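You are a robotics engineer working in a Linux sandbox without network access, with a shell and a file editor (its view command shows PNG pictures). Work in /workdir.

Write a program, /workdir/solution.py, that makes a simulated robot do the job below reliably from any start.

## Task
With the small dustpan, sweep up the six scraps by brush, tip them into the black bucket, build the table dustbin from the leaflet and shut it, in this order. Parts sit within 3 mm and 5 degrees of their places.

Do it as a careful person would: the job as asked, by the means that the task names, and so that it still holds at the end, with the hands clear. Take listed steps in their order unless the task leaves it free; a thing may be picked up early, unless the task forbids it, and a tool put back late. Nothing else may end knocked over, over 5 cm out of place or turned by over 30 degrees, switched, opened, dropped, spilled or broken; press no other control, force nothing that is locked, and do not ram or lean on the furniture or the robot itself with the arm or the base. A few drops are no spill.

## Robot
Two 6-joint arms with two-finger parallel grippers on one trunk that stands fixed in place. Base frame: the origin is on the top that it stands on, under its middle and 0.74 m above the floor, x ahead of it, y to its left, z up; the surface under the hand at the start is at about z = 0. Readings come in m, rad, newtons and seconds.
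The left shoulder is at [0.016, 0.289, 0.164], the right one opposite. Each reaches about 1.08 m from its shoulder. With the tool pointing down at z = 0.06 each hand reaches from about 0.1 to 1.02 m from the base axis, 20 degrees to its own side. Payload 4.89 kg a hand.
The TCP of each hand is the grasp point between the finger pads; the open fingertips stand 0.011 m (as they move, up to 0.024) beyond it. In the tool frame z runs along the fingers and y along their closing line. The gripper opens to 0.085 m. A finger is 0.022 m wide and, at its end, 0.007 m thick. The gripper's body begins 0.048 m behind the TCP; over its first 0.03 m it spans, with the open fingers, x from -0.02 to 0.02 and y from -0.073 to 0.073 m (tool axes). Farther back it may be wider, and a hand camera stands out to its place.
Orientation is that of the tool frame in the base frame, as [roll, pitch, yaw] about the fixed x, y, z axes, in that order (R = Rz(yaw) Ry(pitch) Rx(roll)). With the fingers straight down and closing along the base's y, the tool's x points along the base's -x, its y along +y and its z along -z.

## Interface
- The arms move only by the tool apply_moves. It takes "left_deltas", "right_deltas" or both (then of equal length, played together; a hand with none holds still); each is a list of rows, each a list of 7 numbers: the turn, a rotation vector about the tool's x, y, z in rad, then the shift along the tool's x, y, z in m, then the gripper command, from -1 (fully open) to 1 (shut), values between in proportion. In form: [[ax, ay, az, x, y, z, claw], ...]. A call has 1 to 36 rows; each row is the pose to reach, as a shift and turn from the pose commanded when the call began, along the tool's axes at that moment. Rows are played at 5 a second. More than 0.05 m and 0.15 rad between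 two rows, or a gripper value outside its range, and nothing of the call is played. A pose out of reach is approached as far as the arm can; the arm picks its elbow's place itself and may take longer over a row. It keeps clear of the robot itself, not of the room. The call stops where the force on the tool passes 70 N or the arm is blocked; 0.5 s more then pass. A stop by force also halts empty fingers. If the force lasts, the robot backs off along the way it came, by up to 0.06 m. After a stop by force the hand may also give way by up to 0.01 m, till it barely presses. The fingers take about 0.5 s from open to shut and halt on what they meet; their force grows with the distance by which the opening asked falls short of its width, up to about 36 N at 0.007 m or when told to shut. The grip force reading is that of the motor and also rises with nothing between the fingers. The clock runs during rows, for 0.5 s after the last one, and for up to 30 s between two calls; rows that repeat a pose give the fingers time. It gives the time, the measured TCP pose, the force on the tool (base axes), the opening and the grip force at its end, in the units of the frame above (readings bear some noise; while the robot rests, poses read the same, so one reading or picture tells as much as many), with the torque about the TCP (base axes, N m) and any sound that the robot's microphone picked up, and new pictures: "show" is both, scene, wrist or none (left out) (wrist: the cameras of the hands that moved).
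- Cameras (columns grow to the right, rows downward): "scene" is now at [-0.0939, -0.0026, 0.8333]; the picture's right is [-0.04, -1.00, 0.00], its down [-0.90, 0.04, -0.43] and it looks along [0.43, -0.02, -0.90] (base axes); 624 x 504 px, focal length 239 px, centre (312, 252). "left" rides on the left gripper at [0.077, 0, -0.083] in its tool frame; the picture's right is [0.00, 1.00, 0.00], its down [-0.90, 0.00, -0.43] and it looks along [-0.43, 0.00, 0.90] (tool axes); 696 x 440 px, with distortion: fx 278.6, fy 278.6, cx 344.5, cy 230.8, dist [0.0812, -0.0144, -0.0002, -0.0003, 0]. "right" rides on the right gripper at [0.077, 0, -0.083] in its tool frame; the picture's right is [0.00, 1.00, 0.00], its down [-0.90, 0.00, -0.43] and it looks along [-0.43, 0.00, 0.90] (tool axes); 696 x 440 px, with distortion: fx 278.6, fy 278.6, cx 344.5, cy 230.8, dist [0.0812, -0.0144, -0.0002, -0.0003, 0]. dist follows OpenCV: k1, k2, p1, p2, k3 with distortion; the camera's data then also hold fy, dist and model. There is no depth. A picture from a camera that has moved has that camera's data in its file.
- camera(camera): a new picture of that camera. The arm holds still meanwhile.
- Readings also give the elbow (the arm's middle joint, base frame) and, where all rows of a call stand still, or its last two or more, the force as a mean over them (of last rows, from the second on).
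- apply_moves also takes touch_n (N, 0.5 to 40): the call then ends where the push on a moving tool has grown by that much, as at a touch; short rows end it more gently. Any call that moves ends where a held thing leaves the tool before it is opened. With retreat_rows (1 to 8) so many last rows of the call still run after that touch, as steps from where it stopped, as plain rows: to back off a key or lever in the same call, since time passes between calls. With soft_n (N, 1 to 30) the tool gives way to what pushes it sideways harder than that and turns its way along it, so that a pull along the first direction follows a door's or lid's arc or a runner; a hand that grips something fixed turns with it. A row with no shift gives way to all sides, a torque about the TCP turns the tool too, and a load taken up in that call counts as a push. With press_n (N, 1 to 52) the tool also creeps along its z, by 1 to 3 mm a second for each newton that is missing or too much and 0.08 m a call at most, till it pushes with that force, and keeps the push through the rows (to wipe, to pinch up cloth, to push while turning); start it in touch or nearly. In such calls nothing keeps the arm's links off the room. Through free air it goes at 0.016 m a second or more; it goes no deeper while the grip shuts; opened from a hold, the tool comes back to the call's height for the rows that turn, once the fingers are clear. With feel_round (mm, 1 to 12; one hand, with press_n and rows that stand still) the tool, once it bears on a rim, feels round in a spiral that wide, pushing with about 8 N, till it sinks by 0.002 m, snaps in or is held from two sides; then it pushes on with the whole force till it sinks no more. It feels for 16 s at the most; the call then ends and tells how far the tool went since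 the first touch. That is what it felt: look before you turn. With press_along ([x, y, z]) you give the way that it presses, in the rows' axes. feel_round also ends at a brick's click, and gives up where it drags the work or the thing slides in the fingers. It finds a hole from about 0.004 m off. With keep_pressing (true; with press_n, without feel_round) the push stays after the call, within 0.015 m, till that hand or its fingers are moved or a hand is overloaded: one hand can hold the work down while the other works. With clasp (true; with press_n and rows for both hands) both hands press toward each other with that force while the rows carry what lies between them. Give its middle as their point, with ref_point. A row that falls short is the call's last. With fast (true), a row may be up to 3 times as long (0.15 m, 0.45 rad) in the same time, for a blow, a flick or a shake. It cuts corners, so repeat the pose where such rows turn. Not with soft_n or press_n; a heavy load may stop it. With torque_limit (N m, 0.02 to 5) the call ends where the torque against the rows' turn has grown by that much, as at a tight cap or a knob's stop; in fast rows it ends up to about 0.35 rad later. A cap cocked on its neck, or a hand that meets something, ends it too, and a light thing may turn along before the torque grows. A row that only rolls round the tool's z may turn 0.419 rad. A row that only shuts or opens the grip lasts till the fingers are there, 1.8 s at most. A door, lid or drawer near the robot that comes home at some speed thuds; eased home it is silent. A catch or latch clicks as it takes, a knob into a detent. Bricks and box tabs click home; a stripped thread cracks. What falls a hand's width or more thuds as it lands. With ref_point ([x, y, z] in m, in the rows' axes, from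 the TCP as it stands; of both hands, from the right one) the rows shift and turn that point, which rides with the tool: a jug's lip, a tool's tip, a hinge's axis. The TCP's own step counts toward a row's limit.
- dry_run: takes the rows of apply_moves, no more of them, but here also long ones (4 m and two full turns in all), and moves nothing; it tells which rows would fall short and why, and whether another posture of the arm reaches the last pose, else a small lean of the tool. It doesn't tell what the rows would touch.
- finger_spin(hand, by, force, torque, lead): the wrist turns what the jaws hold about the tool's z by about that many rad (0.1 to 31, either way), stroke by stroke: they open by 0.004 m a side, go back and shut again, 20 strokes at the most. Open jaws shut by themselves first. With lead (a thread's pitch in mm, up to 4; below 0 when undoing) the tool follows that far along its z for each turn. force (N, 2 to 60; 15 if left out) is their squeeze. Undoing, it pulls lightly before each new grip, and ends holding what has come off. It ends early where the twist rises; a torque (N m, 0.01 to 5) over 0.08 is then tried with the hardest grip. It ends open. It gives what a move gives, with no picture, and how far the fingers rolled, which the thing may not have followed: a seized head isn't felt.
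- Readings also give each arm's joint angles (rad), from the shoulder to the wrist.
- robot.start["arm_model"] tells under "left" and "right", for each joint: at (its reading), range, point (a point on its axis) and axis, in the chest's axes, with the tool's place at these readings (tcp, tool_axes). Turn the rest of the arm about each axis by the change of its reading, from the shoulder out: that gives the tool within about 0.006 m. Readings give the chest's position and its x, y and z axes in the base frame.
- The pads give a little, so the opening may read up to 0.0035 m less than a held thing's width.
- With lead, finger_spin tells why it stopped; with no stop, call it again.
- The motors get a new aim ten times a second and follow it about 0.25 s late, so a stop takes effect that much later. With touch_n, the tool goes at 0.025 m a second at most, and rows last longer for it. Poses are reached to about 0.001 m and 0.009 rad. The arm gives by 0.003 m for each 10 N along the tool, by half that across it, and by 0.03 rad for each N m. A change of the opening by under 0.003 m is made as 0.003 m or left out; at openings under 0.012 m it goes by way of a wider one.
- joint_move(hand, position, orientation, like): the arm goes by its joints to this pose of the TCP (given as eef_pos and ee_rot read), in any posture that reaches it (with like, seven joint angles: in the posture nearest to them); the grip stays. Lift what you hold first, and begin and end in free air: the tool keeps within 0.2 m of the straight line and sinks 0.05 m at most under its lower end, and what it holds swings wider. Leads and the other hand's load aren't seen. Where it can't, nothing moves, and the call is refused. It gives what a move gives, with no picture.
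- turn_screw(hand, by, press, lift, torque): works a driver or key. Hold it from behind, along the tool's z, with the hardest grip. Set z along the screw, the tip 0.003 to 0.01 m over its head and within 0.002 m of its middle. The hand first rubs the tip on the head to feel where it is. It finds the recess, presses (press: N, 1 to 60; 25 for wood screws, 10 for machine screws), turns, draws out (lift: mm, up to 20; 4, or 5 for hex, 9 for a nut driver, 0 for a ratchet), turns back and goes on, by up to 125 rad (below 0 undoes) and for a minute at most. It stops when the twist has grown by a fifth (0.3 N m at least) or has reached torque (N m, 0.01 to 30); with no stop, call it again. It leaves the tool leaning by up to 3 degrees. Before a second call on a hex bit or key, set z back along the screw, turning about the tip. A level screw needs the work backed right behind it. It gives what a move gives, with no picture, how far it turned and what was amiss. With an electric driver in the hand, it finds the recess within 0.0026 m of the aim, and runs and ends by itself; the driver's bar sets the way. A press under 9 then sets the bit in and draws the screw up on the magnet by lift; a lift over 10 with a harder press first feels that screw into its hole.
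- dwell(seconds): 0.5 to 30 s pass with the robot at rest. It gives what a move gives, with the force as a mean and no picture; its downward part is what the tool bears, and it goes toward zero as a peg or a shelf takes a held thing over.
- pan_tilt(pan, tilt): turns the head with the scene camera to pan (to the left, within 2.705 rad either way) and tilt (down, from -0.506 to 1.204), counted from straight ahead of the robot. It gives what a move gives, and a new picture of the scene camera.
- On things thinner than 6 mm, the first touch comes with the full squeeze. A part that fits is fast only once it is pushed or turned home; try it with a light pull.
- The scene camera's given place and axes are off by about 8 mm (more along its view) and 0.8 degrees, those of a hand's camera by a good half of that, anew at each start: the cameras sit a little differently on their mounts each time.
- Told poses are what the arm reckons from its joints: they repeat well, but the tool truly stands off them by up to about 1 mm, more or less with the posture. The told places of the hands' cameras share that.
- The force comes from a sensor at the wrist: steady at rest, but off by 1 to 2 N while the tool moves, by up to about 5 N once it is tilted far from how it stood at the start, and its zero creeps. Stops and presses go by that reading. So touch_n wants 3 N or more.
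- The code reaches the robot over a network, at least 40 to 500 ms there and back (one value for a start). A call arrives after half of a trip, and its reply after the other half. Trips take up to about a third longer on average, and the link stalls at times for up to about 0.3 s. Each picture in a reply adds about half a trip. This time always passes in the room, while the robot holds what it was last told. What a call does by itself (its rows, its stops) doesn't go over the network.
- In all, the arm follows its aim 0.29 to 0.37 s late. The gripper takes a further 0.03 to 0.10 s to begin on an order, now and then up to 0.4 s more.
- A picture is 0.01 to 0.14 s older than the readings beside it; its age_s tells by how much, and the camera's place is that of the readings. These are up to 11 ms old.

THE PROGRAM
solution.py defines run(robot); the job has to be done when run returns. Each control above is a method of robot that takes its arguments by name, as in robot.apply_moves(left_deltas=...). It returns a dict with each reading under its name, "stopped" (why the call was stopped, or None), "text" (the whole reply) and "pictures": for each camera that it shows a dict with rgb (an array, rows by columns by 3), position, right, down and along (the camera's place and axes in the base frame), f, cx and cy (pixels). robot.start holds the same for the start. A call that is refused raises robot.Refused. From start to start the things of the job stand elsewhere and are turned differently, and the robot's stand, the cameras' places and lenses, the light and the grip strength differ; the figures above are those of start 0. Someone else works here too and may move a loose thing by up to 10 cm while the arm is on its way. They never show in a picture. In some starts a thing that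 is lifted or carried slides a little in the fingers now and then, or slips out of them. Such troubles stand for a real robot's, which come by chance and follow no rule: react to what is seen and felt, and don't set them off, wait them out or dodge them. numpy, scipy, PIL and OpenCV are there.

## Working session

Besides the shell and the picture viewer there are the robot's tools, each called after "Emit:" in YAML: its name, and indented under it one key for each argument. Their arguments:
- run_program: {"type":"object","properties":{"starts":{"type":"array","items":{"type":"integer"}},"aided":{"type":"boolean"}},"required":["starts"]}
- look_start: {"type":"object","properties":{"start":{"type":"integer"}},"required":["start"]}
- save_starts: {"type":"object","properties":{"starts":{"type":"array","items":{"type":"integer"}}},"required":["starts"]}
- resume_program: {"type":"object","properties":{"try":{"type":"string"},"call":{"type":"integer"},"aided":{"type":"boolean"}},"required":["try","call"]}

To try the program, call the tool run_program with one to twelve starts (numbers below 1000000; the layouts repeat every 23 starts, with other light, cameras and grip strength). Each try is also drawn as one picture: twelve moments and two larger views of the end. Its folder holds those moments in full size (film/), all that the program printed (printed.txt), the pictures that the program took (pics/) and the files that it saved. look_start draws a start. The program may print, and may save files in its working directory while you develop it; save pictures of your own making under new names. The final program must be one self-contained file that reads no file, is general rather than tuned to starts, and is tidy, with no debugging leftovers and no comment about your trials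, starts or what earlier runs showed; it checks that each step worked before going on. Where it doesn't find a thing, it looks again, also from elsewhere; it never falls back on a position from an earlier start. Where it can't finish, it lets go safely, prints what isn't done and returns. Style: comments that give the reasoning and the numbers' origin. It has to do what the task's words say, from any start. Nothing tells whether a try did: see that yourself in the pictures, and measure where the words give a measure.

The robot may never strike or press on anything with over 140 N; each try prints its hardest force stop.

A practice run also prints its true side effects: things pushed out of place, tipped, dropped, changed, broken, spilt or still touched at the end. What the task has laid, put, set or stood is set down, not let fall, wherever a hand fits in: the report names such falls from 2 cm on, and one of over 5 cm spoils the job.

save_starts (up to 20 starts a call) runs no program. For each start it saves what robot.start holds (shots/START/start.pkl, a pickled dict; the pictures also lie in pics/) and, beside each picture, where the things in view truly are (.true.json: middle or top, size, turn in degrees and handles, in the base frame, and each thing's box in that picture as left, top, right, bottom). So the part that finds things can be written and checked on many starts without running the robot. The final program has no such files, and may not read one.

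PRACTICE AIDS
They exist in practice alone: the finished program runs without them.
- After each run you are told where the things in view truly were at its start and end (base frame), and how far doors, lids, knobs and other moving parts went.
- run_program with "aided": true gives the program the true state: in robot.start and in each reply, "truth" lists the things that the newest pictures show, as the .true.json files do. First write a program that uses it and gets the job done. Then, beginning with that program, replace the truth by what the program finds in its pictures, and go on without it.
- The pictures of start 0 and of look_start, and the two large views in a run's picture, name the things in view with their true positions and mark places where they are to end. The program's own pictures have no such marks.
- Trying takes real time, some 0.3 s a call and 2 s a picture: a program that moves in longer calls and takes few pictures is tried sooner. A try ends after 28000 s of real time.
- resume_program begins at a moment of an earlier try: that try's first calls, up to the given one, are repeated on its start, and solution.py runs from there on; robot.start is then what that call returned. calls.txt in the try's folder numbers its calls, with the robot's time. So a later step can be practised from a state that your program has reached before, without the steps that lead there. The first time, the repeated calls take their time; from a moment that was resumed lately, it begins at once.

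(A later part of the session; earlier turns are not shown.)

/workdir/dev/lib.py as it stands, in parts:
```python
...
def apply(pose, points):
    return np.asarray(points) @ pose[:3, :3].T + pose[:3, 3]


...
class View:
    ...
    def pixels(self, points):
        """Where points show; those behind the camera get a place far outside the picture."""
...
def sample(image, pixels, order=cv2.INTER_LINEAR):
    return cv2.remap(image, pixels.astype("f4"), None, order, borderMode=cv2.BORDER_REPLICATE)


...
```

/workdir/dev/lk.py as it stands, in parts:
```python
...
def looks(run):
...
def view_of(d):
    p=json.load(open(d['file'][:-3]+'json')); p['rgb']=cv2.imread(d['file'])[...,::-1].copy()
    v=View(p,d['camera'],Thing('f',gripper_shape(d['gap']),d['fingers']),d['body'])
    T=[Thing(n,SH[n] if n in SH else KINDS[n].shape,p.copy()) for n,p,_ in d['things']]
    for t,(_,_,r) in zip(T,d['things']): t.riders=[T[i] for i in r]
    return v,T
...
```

```bash
cd /workdir; cat src/50_sight.py; cat dev/x_log.py
```

```text
# ---------------------------------------------------------------------------------------
# Things and pictures.
# ---------------------------------------------------------------------------------------

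class Thing:
    """A shape at a pose. Riders are the things that move with it."""

    def __init__(self, name, shape, pose=None):
        self.name, self.shape, self.pose = name, shape, pose
        self.riders = []
        self.loose = name in KINDS      # it lies about and may be moved, by the robot or by someone else

    def group(self):
        return [self] + [thing for rider in self.riders for thing in rider.group()]

    def move(self, motion):
        for thing in self.group():
            thing.pose = motion @ thing.pose

    def put(self, pose):
        if self.pose is None:
            self.pose = np.eye(4)
        self.move(pose @ inverse(self.pose))

    def middle(self):
        return apply(self.pose, self.shape.middle)

    def lowest(self):
        return apply(self.pose, self.shape.skin)[:, 2].min()

    def twin(self, pose=None):
        """A copy without riders, which stays where it is put."""
        return Thing(self.name, self.shape, (self.pose if pose is None else pose).copy())

    def points(self):
        """Points about 10 mm apart all over the thing and its riders."""
        points = np.concatenate([apply(thing.pose, thing.shape.skin) for thing in self.group()])
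        own = apply(inverse(self.pose), points)
        return points[np.unique(np.rint(own / 0.008), axis=0, return_index=True)[1]]

    def distance(self, points):
        return self.shape.distance(apply(inverse(self.pose), points))

    def room(self, points):
        """How far points lie, seen from above, from the box round the thing."""
        corners = apply(self.pose, self.shape.skin)[:, :2] @ turn(z=yaw_of(self.pose))[:2, :2]
        middle, half = (corners.max(0) + corners.min(0)) / 2, np.ptp(corners, axis=0) / 2
        return outside(*np.moveaxis(np.abs(points[..., :2] @ turn(z=yaw_of(self.pose))[:2, :2] - middle) - half, -1, 0))


def distance_to(things, points, within):
    """Distance of points (..., xyz) from the nearest thing, exact up to the given distance."""
    flat_points = points.reshape(-1, 3)
    least = np.full(len(flat_points), within, "f4")
    for thing in things:
        local = (flat_points - thing.pose[:3, 3]) @ thing.pose[:3, :3]
        near = np.flatnonzero(((local > thing.shape.low - within) & (local < thing.shape.high + within)).all(1))
        if len(near):
            least[near] = np.minimum(least[near], thing.shape.distance(local[near]))
    return least.reshape(points.shape[:-1])


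def hidden(points, eye, things):
    """Which of the points the things hide from an eye; found by stepping along the rays."""
    length = norm(eye - points)
    rays = (eye - points) / length[:, None]
    result = np.zeros(len(points), bool)
    for thing in things:
        along = dot(thing.middle() - points, rays)
        chord = np.sqrt(np.maximum(thing.shape.radius ** 2 - dot(thing.middle() - points, thing.middle() - points) + along ** 2, 0))
        at, end = np.maximum(along - chord, 1.2 * MM), np.minimum(along + chord, length)
        start, way = apply(inverse(thing.pose), points), rays @ thing.pose[:3, :3]
        for count in range(30):
            live = np.flatnonzero((at < end) & ~result)
            if not len(live):
                break
            gap = thing.shape.distance(start[live] + at[live, None] * way[live])
            result[live] = gap < -0.05 * MM
            at[live] += np.maximum(gap, min(0.6 + 0.3 * count, 2.5) * MM)
    return result


def shaded(points, eye, balls):
    """Which of the points the balls (x, y, z, radius) hide from an eye."""
    length, centres = norm(points - eye)[:, None], balls[:, :3] - eye
    along = (points - eye) @ centres.T / length
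    return ((dot(centres, centres) - along ** 2 < balls[:, 3] ** 2) & (along > 0) & (along < length)).any(1)


class View:
    """A picture with its camera (x right, y down, z along), the fingers in front of it and the
    balls (x, y, z, radius) round the rest of the robot."""

    def __init__(self, picture, camera, fingers, body):
        self.rgb, self.camera, self.fingers, self.body = picture["rgb"], camera, [fingers], body
        self.lens = np.array([[picture["f"], 0, picture["cx"]], [0, picture.get("fy", picture["f"]), picture["cy"]], [0, 0, 1]])
        self.bend = np.array(picture.get("dist", [0.0] * 5), float)

    def tones(self):
        """Brightness and two colour axes as logarithms, so that shade changes only the first."""
        red, green, blue = cv2.split(np.log(cv2.GaussianBlur(self.rgb.astype("f4"), (0, 0), 0.7) + 12))
        return cv2.merge([(red + 2 * green + blue) / 4, red - green, (red + green) / 2 - blue])

    def free(self):
        """The pixels that the fingers leave free, with 8 px to spare."""
        coarse = np.stack(np.meshgrid(*(np.arange(2, size, 4) for size in self.rgb.shape[1::-1])), -1)
        far = apply(self.camera, 0.25 * self.rays(coarse))
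        covered = hidden(far, self.camera[:3, 3], self.fingers).reshape(coarse.shape[:2]).astype("u1")
        return 1 - cv2.resize(cv2.dilate(covered, np.ones((5, 5))), self.rgb.shape[1::-1])

    def bare(self):
        """The free pixels that show no other part of the robot either."""
        coarse = np.stack(np.meshgrid(*(np.arange(2, size, 4) for size in self.rgb.shape[1::-1])), -1)
        covered = shaded(apply(self.camera, self.rays(coarse)), self.camera[:3, 3], self.body + (0, 0, 0, 0.012))
        return self.free * (1 - cv2.resize(covered.reshape(coarse.shape[:2]).astype("u1"), self.rgb.shape[1::-1]))

    def table_tint(self):
        """Most of what lies before the robot at table height is bare table."""
        pixels = self.pixels(np.mgrid[0:0.6:0.01, -0.62:0.62:0.01, 0:1].T.reshape(-1, 3))
        columns, rows = pixels[self.inside(pixels)].astype(int).T
        return np.median(self.tones[rows, columns, 1:][self.bare[rows, columns] > 0], 0)

    def pixels(self, points):
        """Where points show; those behind the camera get a place far outside the picture."""
        x, y, z = np.moveaxis((points - self.camera[:3, 3]) @ self.camera[:3, :3], -1, 0)
        x, y = x / np.maximum(z, 1e-4), y / np.maximum(z, 1e-4)
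        k1, k2, p1, p2 = self.bend[:4]
        r2 = np.minimum(x * x + y * y, 3)
        gain = 1 + k1 * r2 + k2 * r2 * r2
        bent = np.stack([x * gain + 2 * p1 * x * y + p2 * (r2 + 2 * x * x), y * gain + p1 * (r2 + 2 * y * y) + 2 * p2 * x * y], -1)
        return np.where(z[..., None] > 0.01, bent * np.diag(self.lens)[:2] + self.lens[:2, 2], -1e4)

    def inside(self, pixels, border=4):
        return ((pixels > border) & (pixels < np.array(self.rgb.shape[1::-1]) - 1 - border)).all(-1)

    def rays(self, pixels):
        """Unit directions, in the camera's frame, through these pixels."""
        plane = cv2.undistortPoints(np.asarray(pixels, float).reshape(-1, 1, 2), self.lens, self.bend)[:, 0]
        rays = np.column_stack([plane, np.ones(len(plane))])
        return rays / norm(rays)[:, None]

    def edges(self, group, others):
        """The points and directions of the group's edges that this view can see."""
        eye, points, tangents = self.camera[:3, 3], [], []
        for thing in group:
            point, normal = apply(thing.pose, thing.shape.points), thing.shape.normals @ thing.pose[:3, :3].T
            tangent = thing.shape.tangents @ thing.pose[:3, :3].T
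            across = np.cross(tangent, eye - point)
            # A rounded corner makes an edge only where the ray grazes it (its lines are 8 degrees apart).
            keep = np.abs(dot(normal, eye - point)) < math.sin(4 * DEG) * norm(across)
            keep &= self.inside(self.pixels(point)) & (norm(across) > 0.25 * norm(eye - point))
            points.append(point[keep])
            tangents.append(tangent[keep])
        points, tangents = np.concatenate(points), np.concatenate(tangents)
        seen = ~hidden(points, eye, group + [thing for thing in others if thing not in group] + self.fingers)
        seen &= ~shaded(points, eye, self.body)
        return points[seen], tangents[seen]


def sample(image, pixels, order=cv2.INTER_LINEAR):
    return cv2.remap(image, pixels.astype("f4"), None, order, borderMode=cv2.BORDER_REPLICATE)


PROFILE_STEP = 0.5    # pixels between the samples across an edge
FAINT_EDGE = 0.025    # the change of tone a pixel that counts half: some four times the grain


def edge_profiles(view, points, tangents, frame, reach):
    """For each edge point: the picture's edges across it, as weighted peaks, and how many
    pixels the point goes across its edge with each of the frame's six motions."""
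    pixels = view.pixels(points)
    along = view.pixels(points + 1e-4 * tangents) - pixels
    along /= norm(along)[:, None] + 1e-12
    across = along[:, ::-1] * [1, -1]
    slope = np.stack([dot(view.pixels(points + 1e-4 * axis) - pixels, across) / 1e-4 for axis in frame[:3, :3].T], 1)
    levers = np.hstack([slope, np.cross(apply(inverse(frame), points), slope)])
    offsets = np.arange(-reach - 2, reach + 3) * PROFILE_STEP
    spots = pixels[:, None] + offsets[:, None] * across[:, None]
    tones = sum(sample(view.tones, spots + side * along[:, None], cv2.INTER_CUBIC) for side in (-1.2, 0, 1.2)) / 3
    change = norm(tones[:, 2:] - tones[:, :-2])
    before, here, after = change[:, :-2], change[:, 1:-1], change[:, 2:]
    weights = np.where((here > before) & (here >= after), here ** 2 / (here ** 2 + FAINT_EDGE ** 2), 0)
    places = offsets[2:-2] + PROFILE_STEP * np.clip((after - before) / (2 * (2 * here - before - after) + 1e-9), -0.5, 0.5)
    return weights, places, levers


def best_motion(weights, places, levers, doubt, search):
    """The motion, in units of doubt, that lays the most edge points on edges of the picture:
    first by drawing many and narrowing down on the best, then by least squares."""
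    levers, reach, rows = levers * doubt, weights.shape[1] // 2, np.arange(len(weights))
    motion, scatter = np.zeros(6), np.eye(6)
    for _ in range(6 if search else 0):
        blur = np.clip(0.3 * np.sqrt(np.mean(dot(levers @ scatter, levers @ scatter))), 0.6, 3.0)
        bell = -0.5 * (np.arange(-int(4 * blur), int(4 * blur) + 1)[None] * PROFILE_STEP / blur) ** 2
        worth = np.exp(ndimage.grey_dilation(np.log(weights + 1e-3), structure=bell, mode="nearest"))
        worth -= worth.mean(1, keepdims=True)
        worth[:, [0, -1]] = 0
        drawn = motion + RANDOM.standard_normal((400, 6)) @ scatter.T
        drawn[0] = motion
        some = rows[::1 + len(rows) // 500]
        column = np.clip(np.rint(drawn @ levers[some].T / PROFILE_STEP).astype(int) + reach, 0, 2 * reach)
        order = np.argsort(0.003 * dot(drawn, drawn) - worth[some, column].mean(1))
        motion, elite = drawn[order[0]], drawn[order[:30]] - drawn[order[0]]
        scatter = np.linalg.cholesky(elite.T @ elite / len(elite) + 1e-6 * np.eye(6))
    for blur in (1.0, 0.8, 0.7, 0.6, 0.6):
        misses = places - (levers @ motion)[:, None]
        support = weights * np.exp(-0.5 * (misses / blur) ** 2)
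        nearest = support.argmax(1)
        weight, miss = support[rows, nearest], misses[rows, nearest]
        # Neighbouring points err alike, so that ten of them count as one reading good to 0.5 px.
        normal = 0.4 * levers.T @ (weight[:, None] * levers) + np.eye(6)
        motion = motion + np.linalg.solve(normal, 0.4 * levers.T @ (weight * miss) - motion)
    return motion * doubt, weight


def traced(thing, view, others):
    """The edges of a thing that a picture confirms, moved to where it shows them, in the thing's frame."""
    points, tangents = view.edges(thing.group(), others)
    if not len(points):
        return points, tangents
    weights, places, levers = edge_profiles(view, points, tangents, np.eye(4), 8)
    support, slope = weights * np.exp(-0.5 * (places / 1.5) ** 2), levers[:, :3]
    points = points + slope * (places[np.arange(len(points)), support.argmax(1)] / dot(slope, slope))[:, None]
    confirmed = support.max(1) > 0.4
    return apply(inverse(thing.pose), points[confirmed]), tangents[confirmed] @ thing.pose[:3, :3]


def fit(thing, views, others, doubt, frame=None, rounds=3, trace=None):
    """Moves a thing, with its riders, to where its edges (or its traced ones) lie on those of the
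    pictures. The doubt tells how far off it may be along and about the frame's axes (upright at its
    middle, if none is given). Returns the share of its visible edges that were met, and their count."""
    frame = shift(*thing.middle()) if frame is None else frame
    doubt, share, count = np.array(doubt, float), 0.0, 0
    for number in range(rounds):
        seen = [(view, apply(thing.pose, trace[0]), trace[1] @ thing.pose[:3, :3].T) if trace else
                (view, *view.edges(thing.group(), others)) for view in views]
        seen = [entry for entry in seen if len(entry[1]) > 5]
        if not seen:
            return 0.0, 0
        nearest = min(norm(view.camera[:3, 3] - points).min() for view, points, _ in seen)
        swing_px = 280 / nearest * (doubt[:3].max() + thing.shape.radius * doubt[3:].max())
        reach = int(np.clip(2 * swing_px, 4, 40) / PROFILE_STEP)
        found = [edge_profiles(view, points, tangents, frame, reach) for view, points, tangents in seen]
        motion, weight = best_motion(*(np.concatenate(part) for part in zip(*found)), doubt, search=number < 2)
        thing.move(frame @ nudge(motion) @ inverse(frame))
        frame = frame @ nudge(motion)
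        doubt, share, count = doubt * 0.4, weight.mean(), len(weight)
    return share, count


# ---- development wrapper: logging, snapshots, resume ----
import time as _time, pickle as _pickle, os as _os, traceback as _tb, json as _json
_LOG=open('log.txt','w',buffering=1); _S=dict(calls=0,depth=0,t=0.0,truth={},t0=_time.time(),pics=0)
def L(*a): print(f"[{_S['calls']:4d} {_S['t']:5.0f}]"+' '*_S['depth'],*a,file=_LOG)
_print=print
def print(*a,**k):
    if 'file' not in k: L('PRINT',*a)
    if 'file' in k or not str(a[0]).startswith('Trouble'): _print(*a,**k)
class _Proxy:
    def __init__(s,r): s.r=r; s.start=r.start; s.Refused=r.Refused
    def __getattr__(s,n):
        f=getattr(s.r,n)
        def g(**k):
            if _S['t']>_S.get('cap',1e9): _S['cap']=1e9; raise Stuck('TIME CAP')
            _S['calls']+=1; out=f(**k)
            if n=='dry_run':
                if 'would' in out['text']: L('DRY',out['text'][:230].replace('\n',' '))
                return out
            pass; _S['t']=out.get('t',_S['t']) or _S['t']
            if n=='camera':
                _S['pics']+=1
                _S['truth']=out.get('truth') or []
            if out.get('stopped') and 'as much as was asked' not in out['stopped']: L('STOPPED',out['stopped'][:200])
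            _S['text']=out.get('text',''); _S['last']=k
            if out.get('heard'): L('HEARD',out['heard'])
            if 'press_n' in k: L('press',k['press_n'],*[f"{h} z{out[h+'_eef_pos'][2]:.4f} F{np.round(out[h+'_force'],0)}" for h in HANDS])
            return out
        return g
_TN={'bin plinth':'plinth','bin shell':'shell','black bucket':'bucket','liner hoop':'hoop','lid collar':'collar','small dustpan':'pan','hand brush':'brush','small bag roll':'roll','charcoal pod':'pod','brush comb':'comb','brush hook':'hook','label clip':'label'}
def P(p): return f"({p[0,3]*1000:.1f} {p[1,3]*1000:.1f} {p[2,3]*1000:.1f} y{yaw_of(p)/DEG:.0f} t{tilt_of(p)/DEG:.1f})"
def _true(thing):
    c=[t for t in _S['truth'] if _TN.get(t['name'])==thing.name]
    if not c: return ''
    pts=np.concatenate([apply(t.pose,t.shape.skin) for t in (thing.group() if thing.name=='collar' else [thing])])
    t=min(c,key=lambda t:norm(np.array(t['centre'])-thing.middle()))
    return f" | true-mid {np.round((np.array(t['centre'])-thing.middle())*1000,0)} y{t['yaw']} t{t['tilt']}"
def _d(a):
    if isinstance(a,Thing): return a.name
    if isinstance(a,Way): return f"<{a.hand} w{a.grasp.width*1000:.0f} c{a.cost:.2f} at{np.round(a.grasp.pose[:3,3]*1000)} lean{lean_of(a.track.poses[-1]@a.grasp.pose)/DEG:.0f}>"
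    if isinstance(a,Track): return 'to'+P(a.poses[-1])
    if isinstance(a,np.ndarray): return P(a) if a.shape==(4,4) else str(np.round(a,3)) if a.size<5 else ''
    if isinstance(a,(str,int,float,bool,np.bool_)): return str(round(a,3) if isinstance(a,float) else a)
    return ''
def _dump(job,name,a,k):
    T=[]; SN={id(v):n for n,v in globals().items() if isinstance(v,Shape)}
    def enc(x):
        if isinstance(x,Thing):
            if not any(x is t for t in T): T.append(x)
            return ('@T',[x is t for t in T].index(True))
        if isinstance(x,tuple) and hasattr(x,'_fields'): return ('@N',type(x).__name__,[enc(v) for v in x])
        if isinstance(x,(list,tuple)): return ('@L',type(x).__name__,[enc(v) for v in x])
        if isinstance(x,dict): return ('@D',[(enc(a),enc(b)) for a,b in x.items() if not (isinstance(a,str) and a in ('robot','pictures','truth'))])
        return x if isinstance(x,(np.ndarray,np.generic,int,float,str,bool)) else None
    d=dict(job=enc(vars(job)),name=name,a=enc(a),k=enc(k)); d['T']=[]
    for t in T: d['T'].append((t.name,SN.get(id(t.shape)),t.pose,t.loose,enc(t.riders)))
    f=f"at{_S['calls']}_{name}.pkl"
    if not _os.path.exists(f): _pickle.dump(d,open(f,'wb'))
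def _wrap(cls,name,after=None,quiet=False):
    f=getattr(cls,name)
    def g(self,*a,**k):
        if not quiet: L(name,*filter(None,map(_d,a))); _S['depth']+=1
        try: r=f(self,*a,**k)
        except Exception as e:
            if not getattr(e,'logged',0): _dump(self,name,a,k)
            if not getattr(e,'logged',0): e.logged=1; L('RAISE',type(e).__name__,e,'in',name); 'short' in str(e) and L('TEXT',[l[:200] for l in _S['text'].split('\n') if 'row' in l or 'reach' in l],*[f"{h} {P(self.pose(h))} q{np.round(self.reading[h+'_joint angles'],2)}" for h in HANDS])
            raise
        finally:
            if not quiet: _S['depth']-=1
        if after: after(self,r,*a)
        return r
    setattr(cls,name,g)
_fit=fit; _last=[0,0]
def fit(*a,**k):
    r=_fit(*a,**k); _last[:]=r; _fits.append(r); return r
_locate=locate
def locate(t,c,o):
    r=_locate(t,c,o); L('locate',t.name,np.round(r,2),P(t.pose),_true(t)); return r
_fu=Watcher.follow_up
def _follow_up(self,t,views,doubt,frame=None,**k):
    b=t.pose.copy(); m=t.middle(); r=_fu(self,t,views,doubt,frame,**k)
    L(f"fu {t.name} pic{_S['pics']} {'' if r else 'NOT '}{_last[0]:.2f}/{_last[1]} d{np.round((t.middle()-m)*1000,1)} {apart(b,t.pose)[1]/DEG:.1f}deg",P(t.pose),_true(t)); return r
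Watcher.follow_up=_follow_up
for _n in 'survey find inspect lose scan'.split(): _wrap(Watcher,_n)
for _n in 'pick put bring put_aside put_back'.split(): _wrap(Handler,_n)
for _n in 'set_up brush_in tip'.split(): _wrap(Sweeper,_n)
for _n in 'seat press shut_lid'.split(): _wrap(Builder,_n)
_wrap(Sweeper,'stroke',lambda s,r,*a:L('stroke',r),True)
_LK=[]; _look=Watcher.look
def _look2(self,hand):
    things=[(t.name,t.pose.copy(),[self.things.index(r) for r in t.riders]) for t in self.things]
    v=_look(self,hand); _LK.append(dict(pic=_S['pics'],hand=hand,camera=v.camera,fingers=v.fingers[0].pose,gap=self.gap(hand),body=v.body,lens=v.lens,bend=v.bend,things=things,
        load=self.things.index(self.load[hand]) if self.load[hand] else None,truth=_S['truth'],sum=int(v.rgb.sum())))
    with open('looks.pkl','ab') as f: _pickle.dump(_LK.pop(),f)
    return v
Watcher.look=_look2
_cl=Handler.check_load; _fits=[]
def _check_load(s,h,view):
    del _fits[:]; t=s.load[h]; g=s.seen[h]
    try: _cl(s,h,view)
    finally:
        d=s.hold[h]@inverse(g.hold); m=apply(g.hold,t.shape.middle)
        L(f"hold {t.name} pic{_S['pics']}",*[f'{a:.2f}/{b}' for a,b in _fits],'SLID' if s.seen[h] is not g else '',f"d{np.round((apply(d,m)-m)*1000,1)} r{np.round(rotvec(d)/DEG,1)}",P(t.pose),_true(t))
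Handler.check_load=_check_load
_sg=Handler.sight
def _sight(s,view,base,guide):
    del _fits[:]; b=base.pose.copy(); r=None
    try: r=_sg(s,view,base,guide); return r
    finally:
        L("sight",*[f'{a:.2f}/{b}' for a,b in _fits],'SHOVED' if apart(b,base.pose)[0]>1e-5 else '',r and f"d{np.round((r[0]-b)[:2,3]*1000,1)} {apart(b,r[0])[1]/DEG:.1f}deg",r and _true(base.twin(r[0])))
Handler.sight=_sight
_bl=Chart.blots
def _blots(s,where,things,floor,least):
    if floor:
        sc=ndimage.gaussian_filter(s.oddness(things,floor+0.006,where),0.004/s.cell); L('pan blots pic',_S['pics'],[round(float(sc[c]),2) for c in peaks(sc,4)[:7]])
    return _bl(s,where,things,floor,least)
Chart.blots=_blots
_tp=Sweeper.tip
def _tip(s,w):
    if not w: s.pan_is_empty()
    return _tp(s,w)
Sweeper.tip=_tip
_wrap(Builder,'sits',lambda s,r,t,seat,*a:L('sits',r,np.round(apply(inverse(s.named('plinth').pose@seat),t.middle())*1000-t.shape.middle*1000,1)),True)
_wrap(Sweeper,'look_for_scraps',lambda s,r,*a:L('scraps pic',_S['pics'],[tuple(int(v) for v in np.round(apply(inverse(a[2].pose) if len(a)>2 else np.eye(4),x.pose[:3,3])[:2]*1000)) for x in s.scraps()]),True)
_wrap(Builder,'choose_site',lambda s,r,*a:L('site',P(r[0]),[t.name for t in r[1]]),True)
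_wrap(Rig,'feel',lambda s,r,h,goal,*a:L('feel',h,r,'left',np.round(((goal-s.pose(h))@(s.hold[h] if s.load[h] else np.eye(4)))[:3,3]*1000,1),'F',np.round(s.reading[h+'_force'],0)),True)
_wrap(Rig,'grip',lambda s,r,h,gap:gap==0 and s.grasp is not None and L('grip',h,round(r*1000,1)),True)
_wrap(Mover,'travel',None,True); _wrap(Handler,'take',None,True)
_SH={'leaflet':LEAFLET,'table':WALLS,'lid':LID,'scrap':SCRAP}
def _snap(job,step):
    T=job.things; ix=lambda ts:[T.index(t) for t in ts]
    tw=lambda t:(t.name,t.pose)
    _pickle.dump(dict(step=step,calls=_S['calls'],pics=_S['pics'],things=[(t.name,t.pose,t.loose,ix(t.riders)) for t in T],mount=job.mount,mount_error=job.mount_error,claw=job.claw,
        clicked=ix(job.clicked),missing=ix(job.missing),inspected=ix(job.inspected),homes=[(T.index(t),p) for t,p in job.homes.items()],reserved={k:[tw(t) for t in v] for k,v in job.reserved.items() if isinstance(k,str)}),open(f'snap{step}.pkl','wb'))
def _restore(job,path):
    d=_pickle.load(open(path,'rb'))
    mk=lambda n,p:Thing(n,_SH[n] if n in _SH else KINDS[n].shape if n in KINDS else Shape([Prism(200,180,0,150)]),p)
    T=job.things=[mk(n,p) for n,p,_,_ in d['things']]
    for t,(_,_,loose,r) in zip(T,d['things']): t.loose=loose; t.riders=[T[i] for i in r]
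    job.table=job.named('table'); job.mount,job.mount_error,job.claw=d['mount'],d['mount_error'],d['claw']
    job.clicked=[T[i] for i in d.get('clicked',[])]; job.missing=[T[i] for i in d['missing']]; job.inspected=[T[i] for i in d['inspected']]; job.homes={T[i]:p for i,p in d['homes']}
    job.reserved={k:[mk(*t) for t in v] for k,v in d['reserved'].items()}; _S['calls']=d['calls']; _S['pics']=d['pics']
    return d['step']
def run(robot):
    cfg=_json.load(open('/workdir/dev/cfg.json')); px=_Proxy(robot)
    if robot.start['t']>0: cfg=cfg.get('resume',cfg)
    _S['cap']=robot.start['t']+cfg.get('cap',4000)
    if robot.start['t']>0:
        px.start=dict(robot.start,pictures={h:dict(position=[0,0,0],right=[1,0,0],down=[0,1,0],along=[0,0,1]) for h in HANDS})
    job=Builder(px); first=_restore(job,cfg['snap']) if cfg.get('snap') else 0
    if cfg.get('exp'):
        try: exec(open(cfg['exp']).read(),dict(globals(),job=job,cfg=cfg))
        except Exception: L(_tb.format_exc())
        if not cfg.get('go'): return
    try:
        for i,(what,step) in enumerate(steps_of(job).items()):
            if i<first or i in cfg.get('skip',[]): continue
            if i>cfg.get('last',99): break
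            if i: _snap(job,i)
            L(f'==== {i} {what} (real {_time.time()-_S["t0"]:.0f}s)'); job.persist(lambda _:step(),2)
    except (Trouble,Stuck) as e: print('Stopped:',e)
    except Exception: L(_tb.format_exc()); print('CRASH')
    job.stand_clear(); L(f'END real {_time.time()-_S["t0"]:.0f}s cpu {_time.process_time():.0f} rss {__import__("resource").getrusage(0).ru_maxrss//1000}')
```

```bash
cd /workdir; cat src/70_sweep.py
```

```text
# ---------------------------------------------------------------------------------------
# Sweeping. The pan stands on the table before the scraps. Strokes are given in the pan's
# frame, as rows of x, y and heading of the brush; heading 0 leads straight into the pan.
# ---------------------------------------------------------------------------------------

SCRAPS, SCRAP_RADIUS = 6, 0.009
BRISTLES = np.array([0.0385, 0.014])      # half their width and depth
MOUTH, DEEPEST = -0.045, 0.042            # where the brush runs straight from, and where it stops


def strokes_from(starts, headings):
    """Strokes that curve from these starts to the pan's mouth and then run straight in."""
    mouth, t = np.array([0, MOUTH]), np.linspace(0, 1, 40)[:, None, None]
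    starts = np.minimum(starts, (np.inf, MOUTH - 0.015))
    handle = 0.4 * norm(mouth - starts)[:, None]
    second, third = starts + handle * np.column_stack([-np.sin(headings), np.cos(headings)]), mouth - handle * (0, 1)
    curve = (1 - t) ** 3 * starts + 3 * t * (1 - t) ** 2 * second + 3 * t * t * (1 - t) * third + t ** 3 * mouth
    places = np.concatenate([curve, np.linspace(mouth, (0, DEEPEST), 19)[1:, None] + 0 * starts])
    way = np.gradient(places, axis=0)
    return np.dstack([places, np.arctan2(-way[..., 0], way[..., 1])]).transpose(1, 0, 2)


def bearing_of(scraps):
    """The heading that pushes scraps toward the pan's mouth."""
    return np.arctan2(scraps[:, 0], np.maximum(-scraps[:, 1], 0.02))


def strokes_for(scraps, turned=1.0, back=0.04, aside=0.0):
    """A stroke for each scrap, which begins so far behind it."""
    headings = bearing_of(scraps) * turned
    sine, cosine = np.sin(headings), np.cos(headings)
    return strokes_from(scraps + np.column_stack([back * sine + aside * cosine, aside * sine - back * cosine]), headings)


def brush_poses(pan, stroke):
    """The bristles skim the table, and rise with the 3 mm of the pan's ramp."""
    return np.array([pan @ flat(x, y, heading, np.interp(y, (-0.017, 0.005), (0.0005, 0.004))) for x, y, heading in stroke])


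def beside_brush(spots, rows):
    """Where spots (stroke, spot, xy) lie across and along the brush, and those two directions."""
    side = np.column_stack([np.cos(rows[:, 2]), np.sin(rows[:, 2])])[:, None]
    ahead = side[..., ::-1] * (-1, 1)
    return dot(spots - rows[:, None, :2], side), dot(spots - rows[:, None, :2], ahead), side, ahead


def brushed(spots, strokes):
    """Where scraps (stroke, scrap, xy) end up, if they are discs that the brush and each other push."""
    for rows in strokes.transpose(1, 0, 2):
        across, along, side, ahead = beside_brush(spots, rows)
        forward, sideways = BRISTLES[1] + SCRAP_RADIUS - along, BRISTLES[0] + SCRAP_RADIUS - np.abs(across)
        met = (forward > 0) & (along > -BRISTLES[1]) & (sideways > 0)
        glancing = sideways < 0.8 * SCRAP_RADIUS
        spots = spots + (met * ~glancing * forward)[..., None] * ahead + (met * glancing * sideways * np.sign(across))[..., None] * side
        between = spots[:, :, None] - spots[:, None]
        spots = spots + (between * (np.maximum(2 * SCRAP_RADIUS / (norm(between) + 1e-6) - 1, 0) / 2)[..., None]).sum(2)
    return spots


def work_left(spots):
    """About how many more strokes' worth each scrap is. One that is wider of the middle than
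    0.046 m at the lip fouls the pan's wall, and one beside the pan is lost for this round."""
    x, y = np.abs(spots[..., 0]), spots[..., 1]
    wide = np.maximum(x - 0.025 - 0.6 * np.maximum(-0.03 - y, 0), 0)
    return np.where((y > 0.03) & (x < 0.046), 0, 1 + 30 * np.minimum(wide, 0.05) + 2 * ((y > -0.012) & (x > 0.046)))


class Sweeper(Handler):
    """Sweeps the scraps into the pan and tips them into the bucket."""

    def __init__(self, robot):
        super().__init__(robot)
        self.swept = False      # the brush has been at work since the pan was last seen empty

    def scraps(self):
        return [thing for thing in self.things if thing.name == "scrap"]

    def litter(self, views, middle, size, least):
        return Chart(views, middle, size, 0.002).litter(self.table, self.in_sight(*self.scraps()), least)

    def look_for_scraps(self, spot, count, pan=None):
        """Looks closely at the table round a spot, and notes the scraps that lie there now, and
        where the pan stands, which a stroke may have shoved."""
        views = self.look_at(spot, 0.27, count, (15, 30, 45))
        if not views:
            return
        if pan and not self.follow_up(pan, views, ON_TABLE, least=FOUND):
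            self.lose(pan)
        self.catch_up()      # or a thing that has been moved would pass for scraps
        found = [place for place in self.litter(views, spot[:2], 0.4, 0.6) if norm(place - spot) < 0.17]
        self.things = self.others(*[scrap for scrap in self.scraps() if norm(scrap.pose[:3, 3] - spot) < 0.17])
        self.things += [Thing("scrap", SCRAP, shift(*place)) for place in found]

    def find_scraps(self, views):
        """Whatever looks like a scrap in pictures of the whole table gets a closer look."""
        self.things = self.others(*self.scraps())
        self.catch_up()
        suspects = np.array(self.litter(views, self.table.pose[:2, 3], (0.78, 1.28), 0.55)).reshape(-1, 3)
        for _ in range(6):
            if len(suspects) and len(self.scraps()) < SCRAPS:
                spot = suspects[norm(suspects - suspects[0]) < 0.14].mean(0)
                self.look_for_scraps(spot, 3)
                suspects = suspects[norm(suspects - spot) > 0.14]

    def pan_places(self, heap):
        """Where the pan could stand for a heap of scraps: a cost, its pose, poses that the brush
        would pass through and the loose things that are in the way of either."""
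        pan, brush = self.named("pan"), self.named("brush")
        things = self.others(pan, brush, *self.scraps())
        for heading, gap, aside in itertools.product(np.arange(0, 360, 15) * DEG, (0.05, 0.07), (0, -0.02, 0.02)):
            spots = apply(turn(z=-heading), heap)
            pose = turn(z=heading) @ shift((spots[:, 0].min() + spots[:, 0].max()) / 2 + aside, spots[:, 1].max() + gap)
            spots, under = apply(inverse(pose), heap)[:, :2], apply(pose, PAN.skin)
            on_table = (np.abs(apply(inverse(self.table.pose), under)[:, :2]) < (0.39, 0.64)).all()
            if not on_table or distance_to([brush] + self.scraps(), under, 0.02).min() < 0.008 or from_feet(under).min() < 0.015:
                continue
            # Beside the robot's feet a scrap has to be taken with the end of the brush.
            keys = []
            for spot in spots:
                options = [brush_poses(pose, strokes_for(spot[None], aside=off)[0, :40:13]) for off in (0, -0.022, 0.022)]
                keys += [poses for poses in options if from_feet(carried(poses, BRUSH.skin[::3])).min() > 0.008][:1]
            if keys:
                cost = 0.5 * work_left(spots).sum() + np.abs(bearing_of(spots)).max() + 3 * (len(spots) - len(keys))
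                keys = np.concatenate(keys + [brush_poses(pose, [(0, DEEPEST, 0)])])
                swept = np.concatenate([under, carried(keys, BRUSH.skin[::3]).reshape(-1, 3)])
                met = [thing for thing in things if distance_to([thing], swept, 0.02).min() < 0.008]
                if all(thing.loose for thing in met):
                    yield cost + sum(0.4 + 8 * thing.shape.radius for thing in met), pose, keys, met

    def plan_sweep(self, heap):
        """The best of the pan's places at which the hands can work: its pose, the brush's tracks
        and the things to be cleared away. None, if there is none."""
        pan, brush = self.named("pan"), self.named("brush")
        least, best = np.inf, None
        for cost, pose, keys, met in sorted(self.pan_places(heap), key=lambda place: place[0]):
            tracks = [Track(np.array([shift(z=0.04) @ keys[0], *keys]) @ turn(z=flip), False, 0) for flip in FLIPS]
            for thing, use, moved in ((pan, [lowering(pose)], []), (brush, tracks, [(pan, pose)])):
                with self.supposing(moved, met + self.scraps()):
                    cost += self.effort(thing, use) if cost < least else 0
            if cost < least:
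                least, best = cost, (pose, tracks, met)
        return best

    def tipping(self, bucket):
        """The tracks that tip the pan over a long wall of a bucket at this pose. The lip, 110 mm
        wide, stays 7 mm over the mouth of 112 by 92 mm, and a little short of its middle."""
        return [Track([bucket @ flat(0, 0, flip, 0.121 + height) @ shift(y=0.01) @ turn(x=angle * DEG) for angle, height in
                       ((-8, 0.035), (0, 0.004), (15, 0), (30, 0), (45, 0), (60, 0), (72, 0))], False, 0) for flip in FLIPS]

    def ready_bucket(self):
        """Moves the bucket if the pan cannot be tipped into it where it stands."""
        pan, bucket = self.named("pan"), self.named("bucket")

        def effort(pose):
            with self.supposing([(bucket, pose)], self.scraps()):
                tracks = [track for track in self.tipping(pose)
                          if distance_to(self.others(pan, bucket), carried(np.array(track.poses), PAN.skin), 0.03).min() > 0.01]
                return self.effort(pan, tracks) if tracks else np.inf

        if effort(bucket.pose) > DETOUR + 1:
            places = sorted(((effort(pose), pose) for pose in self.free_places(bucket, near=np.array([0.35, 0.1, 0]), count=6)),
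                            key=lambda place: place[0])
            if np.isinf(places[0][0]):
                raise NoWay("there is no place for the bucket at which the pan could be tipped")
            self.bring(bucket, [lowering(pose, cost=cost) for cost, pose in places[:8] if np.isfinite(cost)])

    def stroke(self, hand, flip):
        """Makes the stroke that promises to leave the least work. Returns whether there was one."""
        pan, brush = self.named("pan"), self.load[hand]
        spots = apply(inverse(pan.pose), [scrap.pose[:3, 3] for scrap in self.scraps()])[:, :2]
        near = spots[(norm(spots) < 0.3) & (spots[:, 1] < 0.01)]
        if not len(near):
            return False
        count = 500
        strokes = strokes_for(near[RANDOM.integers(len(near), size=count)], *RANDOM.uniform((0, 0.032, -0.028), (1.8, 0.06, 0.028), (count, 3)).T)
        # The brush must come down beside the scraps, for it flicks away one that it lands on.
        across, along = beside_brush(spots[None], strokes[:, 0])[:2]
        strokes = strokes[outside(np.abs(across) - BRISTLES[0], np.abs(along) - BRISTLES[1]).min(1) > SCRAP_RADIUS + 0.007]
        # The scraps' places are known to some 3 mm, so each stroke is tried on several guesses.
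        left = np.mean([work_left(brushed(spots + RANDOM.normal(0, 0.003, spots.shape) + 0 * strokes[:, :1, :2], strokes)).sum(1)
                        for _ in range(4)], 0)
        cost = left + 0.25 * np.abs(np.diff(strokes[..., 2])).sum(1)
        things, load = self.others(brush, *self.scraps()), self.load_points(hand)
        for i in [i for i in np.argsort(cost) if left[i] < work_left(spots).sum() - 0.3][:80]:
            tools = brush_poses(pan.pose, strokes[i]) @ turn(z=flip) @ inverse(self.hold[hand])
            before = np.concatenate([[shift(z=0.035) @ tools[0]], tools[:40:3]])
            if (self.slack(hand, tools[::3], self.gap(hand), things, WORK).min() > 0
                    and distance_to(things, carried(before, load), 0.02).min() > 0.005 and from_feet(carried(before, load)).min() > 0.005):
                try:
                    self.travel(hand, before[0], then=tools[::8])
                except NoWay:
                    continue
                self.check_load(hand, self.look(hand))
                tools = brush_poses(pan.pose, strokes[i]) @ turn(z=flip) @ inverse(self.hold[hand])
                # Bristles that are a few mm too high wedge a scrap against the lip, so the table is felt for.
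                self.glide(hand, shift(z=0.006) @ tools[0], 0.2)
                if self.feel(hand, shift(z=-0.005) @ tools[0], MM, 3):
                    tools = shift(z=self.pose(hand)[2, 3] + 0.0005 - tools[0][2, 3]) @ tools
                self.glide(hand, tools[0], 0.2)
                self.follow(hand, tools[1:40], 0.2)
                # A slow push jams scraps against the lip; a brisk one, at 30 mm a row, takes them over it.
                self.swept = True
                self.play(hand, [*tools[45::6], tools[-1]])
                # Backing off first frees the bristles, so that they lift no scrap.
                self.glide(hand, pan.pose @ shift(0, -0.012, 0.002) @ inverse(pan.pose) @ tools[-1], 0.15)
                self.glide(hand, shift(z=0.06) @ self.pose(hand), 0.3)
                return True
        return False

    def brush_in(self, tracks, whim):
        """Strokes and looks in turn, for as long as that gets scraps into the pan."""
        pan, brush = self.named("pan"), self.named("brush")
        way = self.take(brush, tracks, whim)
        flip = math.pi * (way.track is tracks[1])
        for _ in range(10):
            self.look_for_scraps(apply(pan.pose, (0, -0.08, 0)), 3, pan)
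            if not self.scraps() or not self.stroke(way.hand, flip):
                break
        self.stow(brush)

    def tip(self, whim):
        pan, bucket = self.named("pan"), self.named("bucket")
        self.catch_up()
        self.ready_bucket()
        way = self.take(pan, self.tipping(bucket.pose), whim)
        hand, poses = way.hand, np.array(way.track.poses)
        self.travel(hand, poses[0] @ inverse(self.hold[hand]), then=poses @ inverse(self.hold[hand]))
        view, before = self.look(hand), bucket.pose.copy()
        self.check_load(hand, view)
        if not self.follow_up(bucket, [view], ON_TABLE):
            self.lose(bucket)
            raise Trouble("the bucket is not where it was")
        tools = bucket.pose @ inverse(before) @ poses @ inverse(self.hold[hand])
        # A shake along the pan's floor loosens what still clings.
        shake = shift(*0.008 * poses[-1][:3, 1]) @ tools[-1]
        self.follow(hand, lines(tools), 0.35)
        self.play(hand, [shake, tools[-1]] * 3 + [tools[-1]] * 2)
        self.follow(hand, lines(tools[::-1]), 0.7)
        self.stow(pan)
        if not self.pan_is_empty():
            raise Trouble("something has stayed in the pan")
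        self.swept = False

    def pan_is_empty(self):
        """Looks for scraps on the pan's floor, but for the print on it."""
        self.catch_up()
        pan = self.named("pan")
        spot = apply(pan.pose, (0, 0.06, 0))
        chart = Chart(self.look_at(spot, 0.24, 3, (10, 25)), spot[:2], 0.16, 0.002)
        self.follow_up(pan, chart.views, ON_TABLE)
        x, y, _ = np.abs(np.moveaxis(apply(inverse(pan.pose), chart.grid) - (0, 0.059, 0), -1, 0))
        printed = (x < 0.026) & (np.abs(apply(inverse(pan.pose), chart.grid)[..., 1] - 0.071) < 0.011)
        return not chart.blots((x < 0.048) & (y < 0.035) & ~printed, self.in_sight(), 0.003, 0.6)

    def set_up(self, _):
        """Clears the way to a heap of scraps and sets the pan before it. Returns the brush's tracks."""
        pan, brush = self.named("pan"), self.named("brush")
        self.catch_up()
        spots = np.array([scrap.pose[:3, 3] for scrap in self.scraps()])
        together = norm(spots[:, None] - spots) < 0.16
        plan = next(filter(None, map(self.plan_sweep, [spots[together[together.sum(1).argmax()]], *spots[:, None]])), None)
        if not plan:
            raise NoWay("there is no place from which to sweep the scraps up")
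        pose, tracks, blockers = plan
        self.reserved["sweeping"] = [pan.twin(pose)] + [brush.twin(key) for key in tracks[0].poses]
        for thing in blockers:
            self.put_aside(thing)
        self.bring(pan, [lowering(pose)])
        return tracks

    def survey(self):
        self.find_scraps(super().survey())

    def sweep(self):
        """The pan goes from heap to heap, and is tipped only when the whole table is seen to be clean."""
        if not self.scraps():
            self.find_scraps(self.scan())
        if not self.scraps() and not self.homes:
            raise Stuck("no scraps are to be seen")
        for _ in range(10):
            if self.scraps():
                self.persist(functools.partial(self.brush_in, self.persist(self.set_up)))
                del self.reserved["sweeping"]
            elif self.swept:
                self.persist(self.tip)
            else:
                return
            if not self.scraps():
                self.find_scraps(self.scan())
        raise Stuck(f"{len(self.scraps())} scraps are still on the table")
```

```bash
cd /workdir; cat dev/crop.py dev/lk.py dev/st.py dev/ed.py; grep -n "pan blots" runs/055_start*/log.txt; ls runs/055_start5 | head -30
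```

```text
# crop.py RUN size x y z pic... : crops round a world point
import sys,glob,cv2,numpy as np
sys.path.insert(0,'/workdir/dev')
from lk import *
run=sys.argv[1]; S=float(sys.argv[2]); L=looks(run); ims=[]
for a in sys.argv[3:]:
    n,*p=a.split(','); v=view_of(L[int(n)])[0]
    if p: pt=np.array(list(map(float,p))+[0])[:3]/1000
    c=v.pixels(pt); r=S/norm(v.camera[:3,3]-pt)*280/2
    M=np.array([[150/r,0,150-c[0]*150/r],[0,150/r,150-c[1]*150/r]])
    im=cv2.warpAffine(v.rgb[...,::-1].copy(),M,(300,300),flags=cv2.INTER_CUBIC); cv2.putText(im,n,(3,14),0,0.5,(0,255,255),1); ims.append(im)
ims+=[0*ims[0]]*(-len(ims)%4 if len(ims)>4 else 0)
cv2.imwrite('/workdir/pics/t.png',np.vstack([np.hstack(ims[i:i+4]) for i in range(0,len(ims),4)]))
import sys,glob,json,pickle; sys.path.insert(0,'/workdir/dev')
from lib import *
SH={'leaflet':LEAFLET,'table':WALLS,'lid':LID,'scrap':SCRAP}
TN={'bin plinth':'plinth','bin shell':'shell','black bucket':'bucket','liner hoop':'hoop','lid collar':'collar','small dustpan':'pan','hand brush':'brush','small bag roll':'roll','charcoal pod':'pod','brush comb':'comb','brush hook':'hook','label clip':'label'}
def looks(run):
    run=sorted(glob.glob("/workdir/runs/%s*"%run))[0 if "start" in run else -1]; out=[]
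    with open(run+'/looks.pkl','rb') as f:
        while True:
            try: out.append(pickle.load(f))
            except EOFError: break
    F=[f for f in sorted(glob.glob(run+'/pics/*.png'),key=lambda f:int(f.split('/')[-1].split('_')[0])) if not f.split('/')[-1].startswith('000')]
    for d,f in zip(out[::-1],F[::-1]): d['file']=f
    return {d['pic']:d for d in out}
def view_of(d):
    p=json.load(open(d['file'][:-3]+'json')); p['rgb']=cv2.imread(d['file'])[...,::-1].copy()
    v=View(p,d['camera'],Thing('f',gripper_shape(d['gap']),d['fingers']),d['body'])
    T=[Thing(n,SH[n] if n in SH else KINDS[n].shape,p.copy()) for n,p,_ in d['things']]
    for t,(_,_,r) in zip(T,d['things']): t.riders=[T[i] for i in r]
    return v,T
def true_mid(d,t):
    c=[x for x in d['truth'] if TN.get(x['name'])==t.name]
    return min(c,key=lambda x:norm(np.array(x['centre'])-t.middle())) if c else None
def draw(v,things,centre,half=110,zoom=3,gamma=0.6,others=()):
    im=cv2.resize((255*(v.rgb[...,::-1]/255.)**gamma).astype('u1'),None,fx=zoom,fy=zoom,interpolation=cv2.INTER_CUBIC)
    for t,c in things:
        pts,_=v.edges([t],[x for x,_ in things if x.name!=t.name]+[o for o in others if o.name!='table'])
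        for u in (v.pixels(pts)+0.5)*zoom-0.5: cv2.circle(im,tuple(np.rint(u).astype(int)),1,c,-1)
    u=(v.pixels(centre)*zoom).astype(int); H=half*zoom; im=cv2.copyMakeBorder(im,H,H,H,H,cv2.BORDER_CONSTANT)
    return im[u[1]:u[1]+2*H,u[0]:u[0]+2*H]
# a Builder in the state of a recorded look
from lk import *
import fake
def state(run,pic,snap=None):
    LK=looks(run); d=LK[pic]; v,T=view_of(d); r=fake.Robot(0); j=Builder(r); j.things=T; j.table=j.named('table')
    for t in j.named('plinth').group()*bool(j.named('plinth').riders): t.loose=False
    for h in HANDS:
        p=next((LK[k]['fingers'] for k in sorted(LK,reverse=True) if k<=pic and LK[k]['hand']==h and k==pic),WAITING[h])
        r.r[h+'_eef_pos']=p[:3,3]; r.r[h+'_ee_rot']=Rotation.from_matrix(p[:3,:3]).as_euler('xyz')
    j.reading=r.r; return j,v,d

def load(run,tag):
    import lib
    f=glob.glob(f'/workdir/runs/{run}/at{tag}*.pkl')[0]; d=pickle.load(open(f,'rb'))
    T=[Thing(n,getattr(lib,s) if s else Shape([Prism(200,180,0,150)]),p) for n,s,p,_,_ in d['T']]
    def dec(x):
        if not isinstance(x,tuple): return x
        if x[0]=='@T': return T[x[1]]
        if x[0]=='@N': return getattr(lib,x[1])(*map(dec,x[2]))
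        if x[0]=='@L': return (list if x[1]=='list' else tuple)(map(dec,x[2]))
        return {dec(a):dec(b) for a,b in x[1]}
    for t,(_,_,_,loose,r) in zip(T,d['T']): t.loose=loose; t.riders=dec(r)
    r=fake.Robot(0); j=fake.Job(r,0); vars(j).update(dec(d['job'])); r.r=j.reading; j.true=np.array([t.pose[:3,3] for t in j.scraps()]).reshape(-1,3)
    for h in HANDS: r.width[h]=j.gap(h) if j.load[h] else 0
    return j,d['name'],dec(d['a']),dec(d['k'])
def sub(f,a,b):
    import glob
    f=glob.glob('/workdir/src/%s*'%f)[0] if f.isdigit() else f
    s=open(f).read(); assert s.count(a)==1,(f,a,s.count(a)); open(f,'w').write(s.replace(a,b))
runs/055_start0/log.txt:67:[ 296   569] pan blots pic 51 [0.86, 0.44, 0.19, 0.15, 0.12, 0.03]
runs/055_start0/log.txt:111:[ 387   750]  pan blots pic 66 [0.17, 0.14, 0.11, 0.1, 0.02, 0.02]
runs/055_start1/log.txt:62:[ 291   518] pan blots pic 52 [0.74, 0.62, 0.3, 0.16]
runs/055_start1/log.txt:111:[ 406   799]  pan blots pic 73 [0.33, 0.16, 0.15, 0.15, 0.07]
runs/055_start10/log.txt:109:[ 398   707] pan blots pic 69 []
runs/055_start10/log.txt:149:[ 436   792] pan blots pic 78 [0.84, 0.43, 0.17]
runs/055_start10/log.txt:188:[ 536   998]  pan blots pic 98 [0.2, 0.17, 0.11, 0.11, 0.09, 0.03]
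runs/055_start11/log.txt:78:[ 300   547] pan blots pic 58 [0.79, 0.48, 0.19, 0.17, 0.16, 0.14, 0.04]
runs/055_start11/log.txt:132:[ 402   755] pan blots pic 80 [0.86, 0.44, 0.23, 0.2, 0.16, 0.14]
runs/055_start2/log.txt:89:[ 366   685] pan blots pic 67 [0.74, 0.47, 0.18, 0.03]
runs/055_start2/log.txt:128:[ 451   869]  pan blots pic 84 [0.17, 0.16, 0.15, 0.12, 0.04, 0.02]
runs/055_start5/log.txt:67:[ 305   634] pan blots pic 55 [0.45, 0.42, 0.2, 0.15, 0.15, 0.12]
runs/055_start5/log.txt:95:[ 375   792]  pan blots pic 69 [0.72, 0.43, 0.42, 0.39]
runs/055_start5/log.txt:113:[ 422   886]  pan blots pic 78 [0.72, 0.43, 0.43, 0.38]
runs/055_start5/log.txt:131:[ 466   980]  pan blots pic 87 [0.67, 0.44, 0.44, 0.42]
runs/055_start5/log.txt:150:[ 516  1082]  pan blots pic 97 [0.7, 0.45, 0.4, 0.38]
runs/055_start5/log.txt:168:[ 562  1174]  pan blots pic 106 [0.7, 0.48, 0.41, 0.41]
runs/055_start5/log.txt:175:[ 607  1239] pan blots pic 117 [0.52, 0.24, 0.22, 0.21, 0.18, 0.16, 0.06]
runs/055_start5/log.txt:191:[ 654  1341]  pan blots pic 126 [0.7, 0.47, 0.45, 0.39]
runs/055_start5/log.txt:210:[ 703  1440]  pan blots pic 136 [0.73, 0.47, 0.43, 0.41]
runs/055_start5/log.txt:228:[ 750  1537]  pan blots pic 145 [0.71, 0.4, 0.4, 0.39]
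runs/055_start5/log.txt:247:[ 798  1638]  pan blots pic 155 [0.69, 0.42, 0.4, 0.34]
runs/055_start5/log.txt:266:[ 847  1734]  pan blots pic 165 [0.73, 0.46, 0.44, 0.36]
runs/055_start6/log.txt:73:[ 288   521] pan blots pic 56 [0.76, 0.74, 0.21, 0.2, 0.1, 0.04]
runs/055_start6/log.txt:127:[ 384   722]  pan blots pic 72 [0.15, 0.13, 0.1, 0.08]
runs/055_start7/log.txt:77:[ 324   658] pan blots pic 59 [0.91, 0.34, 0.27, 0.22, 0.13]
runs/055_start7/log.txt:116:[ 428   923]  pan blots pic 79 [0.16, 0.16, 0.15, 0.11, 0.1, 0.03]
runs/055_start8/log.txt:94:[ 369   740] pan blots pic 70 [0.83, 0.83, 0.66, 0.26, 0.03]
runs/055_start8/log.txt:126:[ 456   957]  pan blots pic 86 [0.15, 0.13, 0.09, 0.09, 0.06, 0.04]
runs/055_start9/log.txt:88:[ 365   770] pan blots pic 70 [0.71, 0.39, 0.31, 0.25, 0.12, 0.11, 0.08]
runs/055_start9/log.txt:144:[ 516  1104]  pan blots pic 96 [0.2, 0.19, 0.17, 0.17, 0.17, 0.16, 0.15]
calls.txt
film
film.png
log.txt
looks.pkl
pics
printed.txt
snap1.pkl
solution.py
```

```bash
cd /workdir; export OMP_NUM_THREADS=1; cat > dev/panv.py <<'E'
import sys; sys.path.insert(0,'/workdir/dev')
from lk import *
rows=[]
for run,p in [('055_start5',55),('055_start5',69),('055_start10',69),('055_start0',66)]:
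    L=looks(run); ims=[]
    for k in (p-2,p-1,p):
        v,T=view_of(L[k]); pan=[t for t in T if t.name=='pan'][0]
        g=np.stack(np.meshgrid(np.linspace(-0.075,0.075,220),np.linspace(0.13,-0.02,220),[0.003]),-1)[:,:,0]
        ims.append(sample(v.rgb,v.pixels(apply(pan.pose,g)))[...,::-1])
    rows.append(np.hstack(ims))
cv2.imwrite('pics/t.png',np.vstack([np.hstack(rows[:2]),np.hstack(rows[2:])]))
E
python3 dev/panv.py
```

```text
(no output)
```

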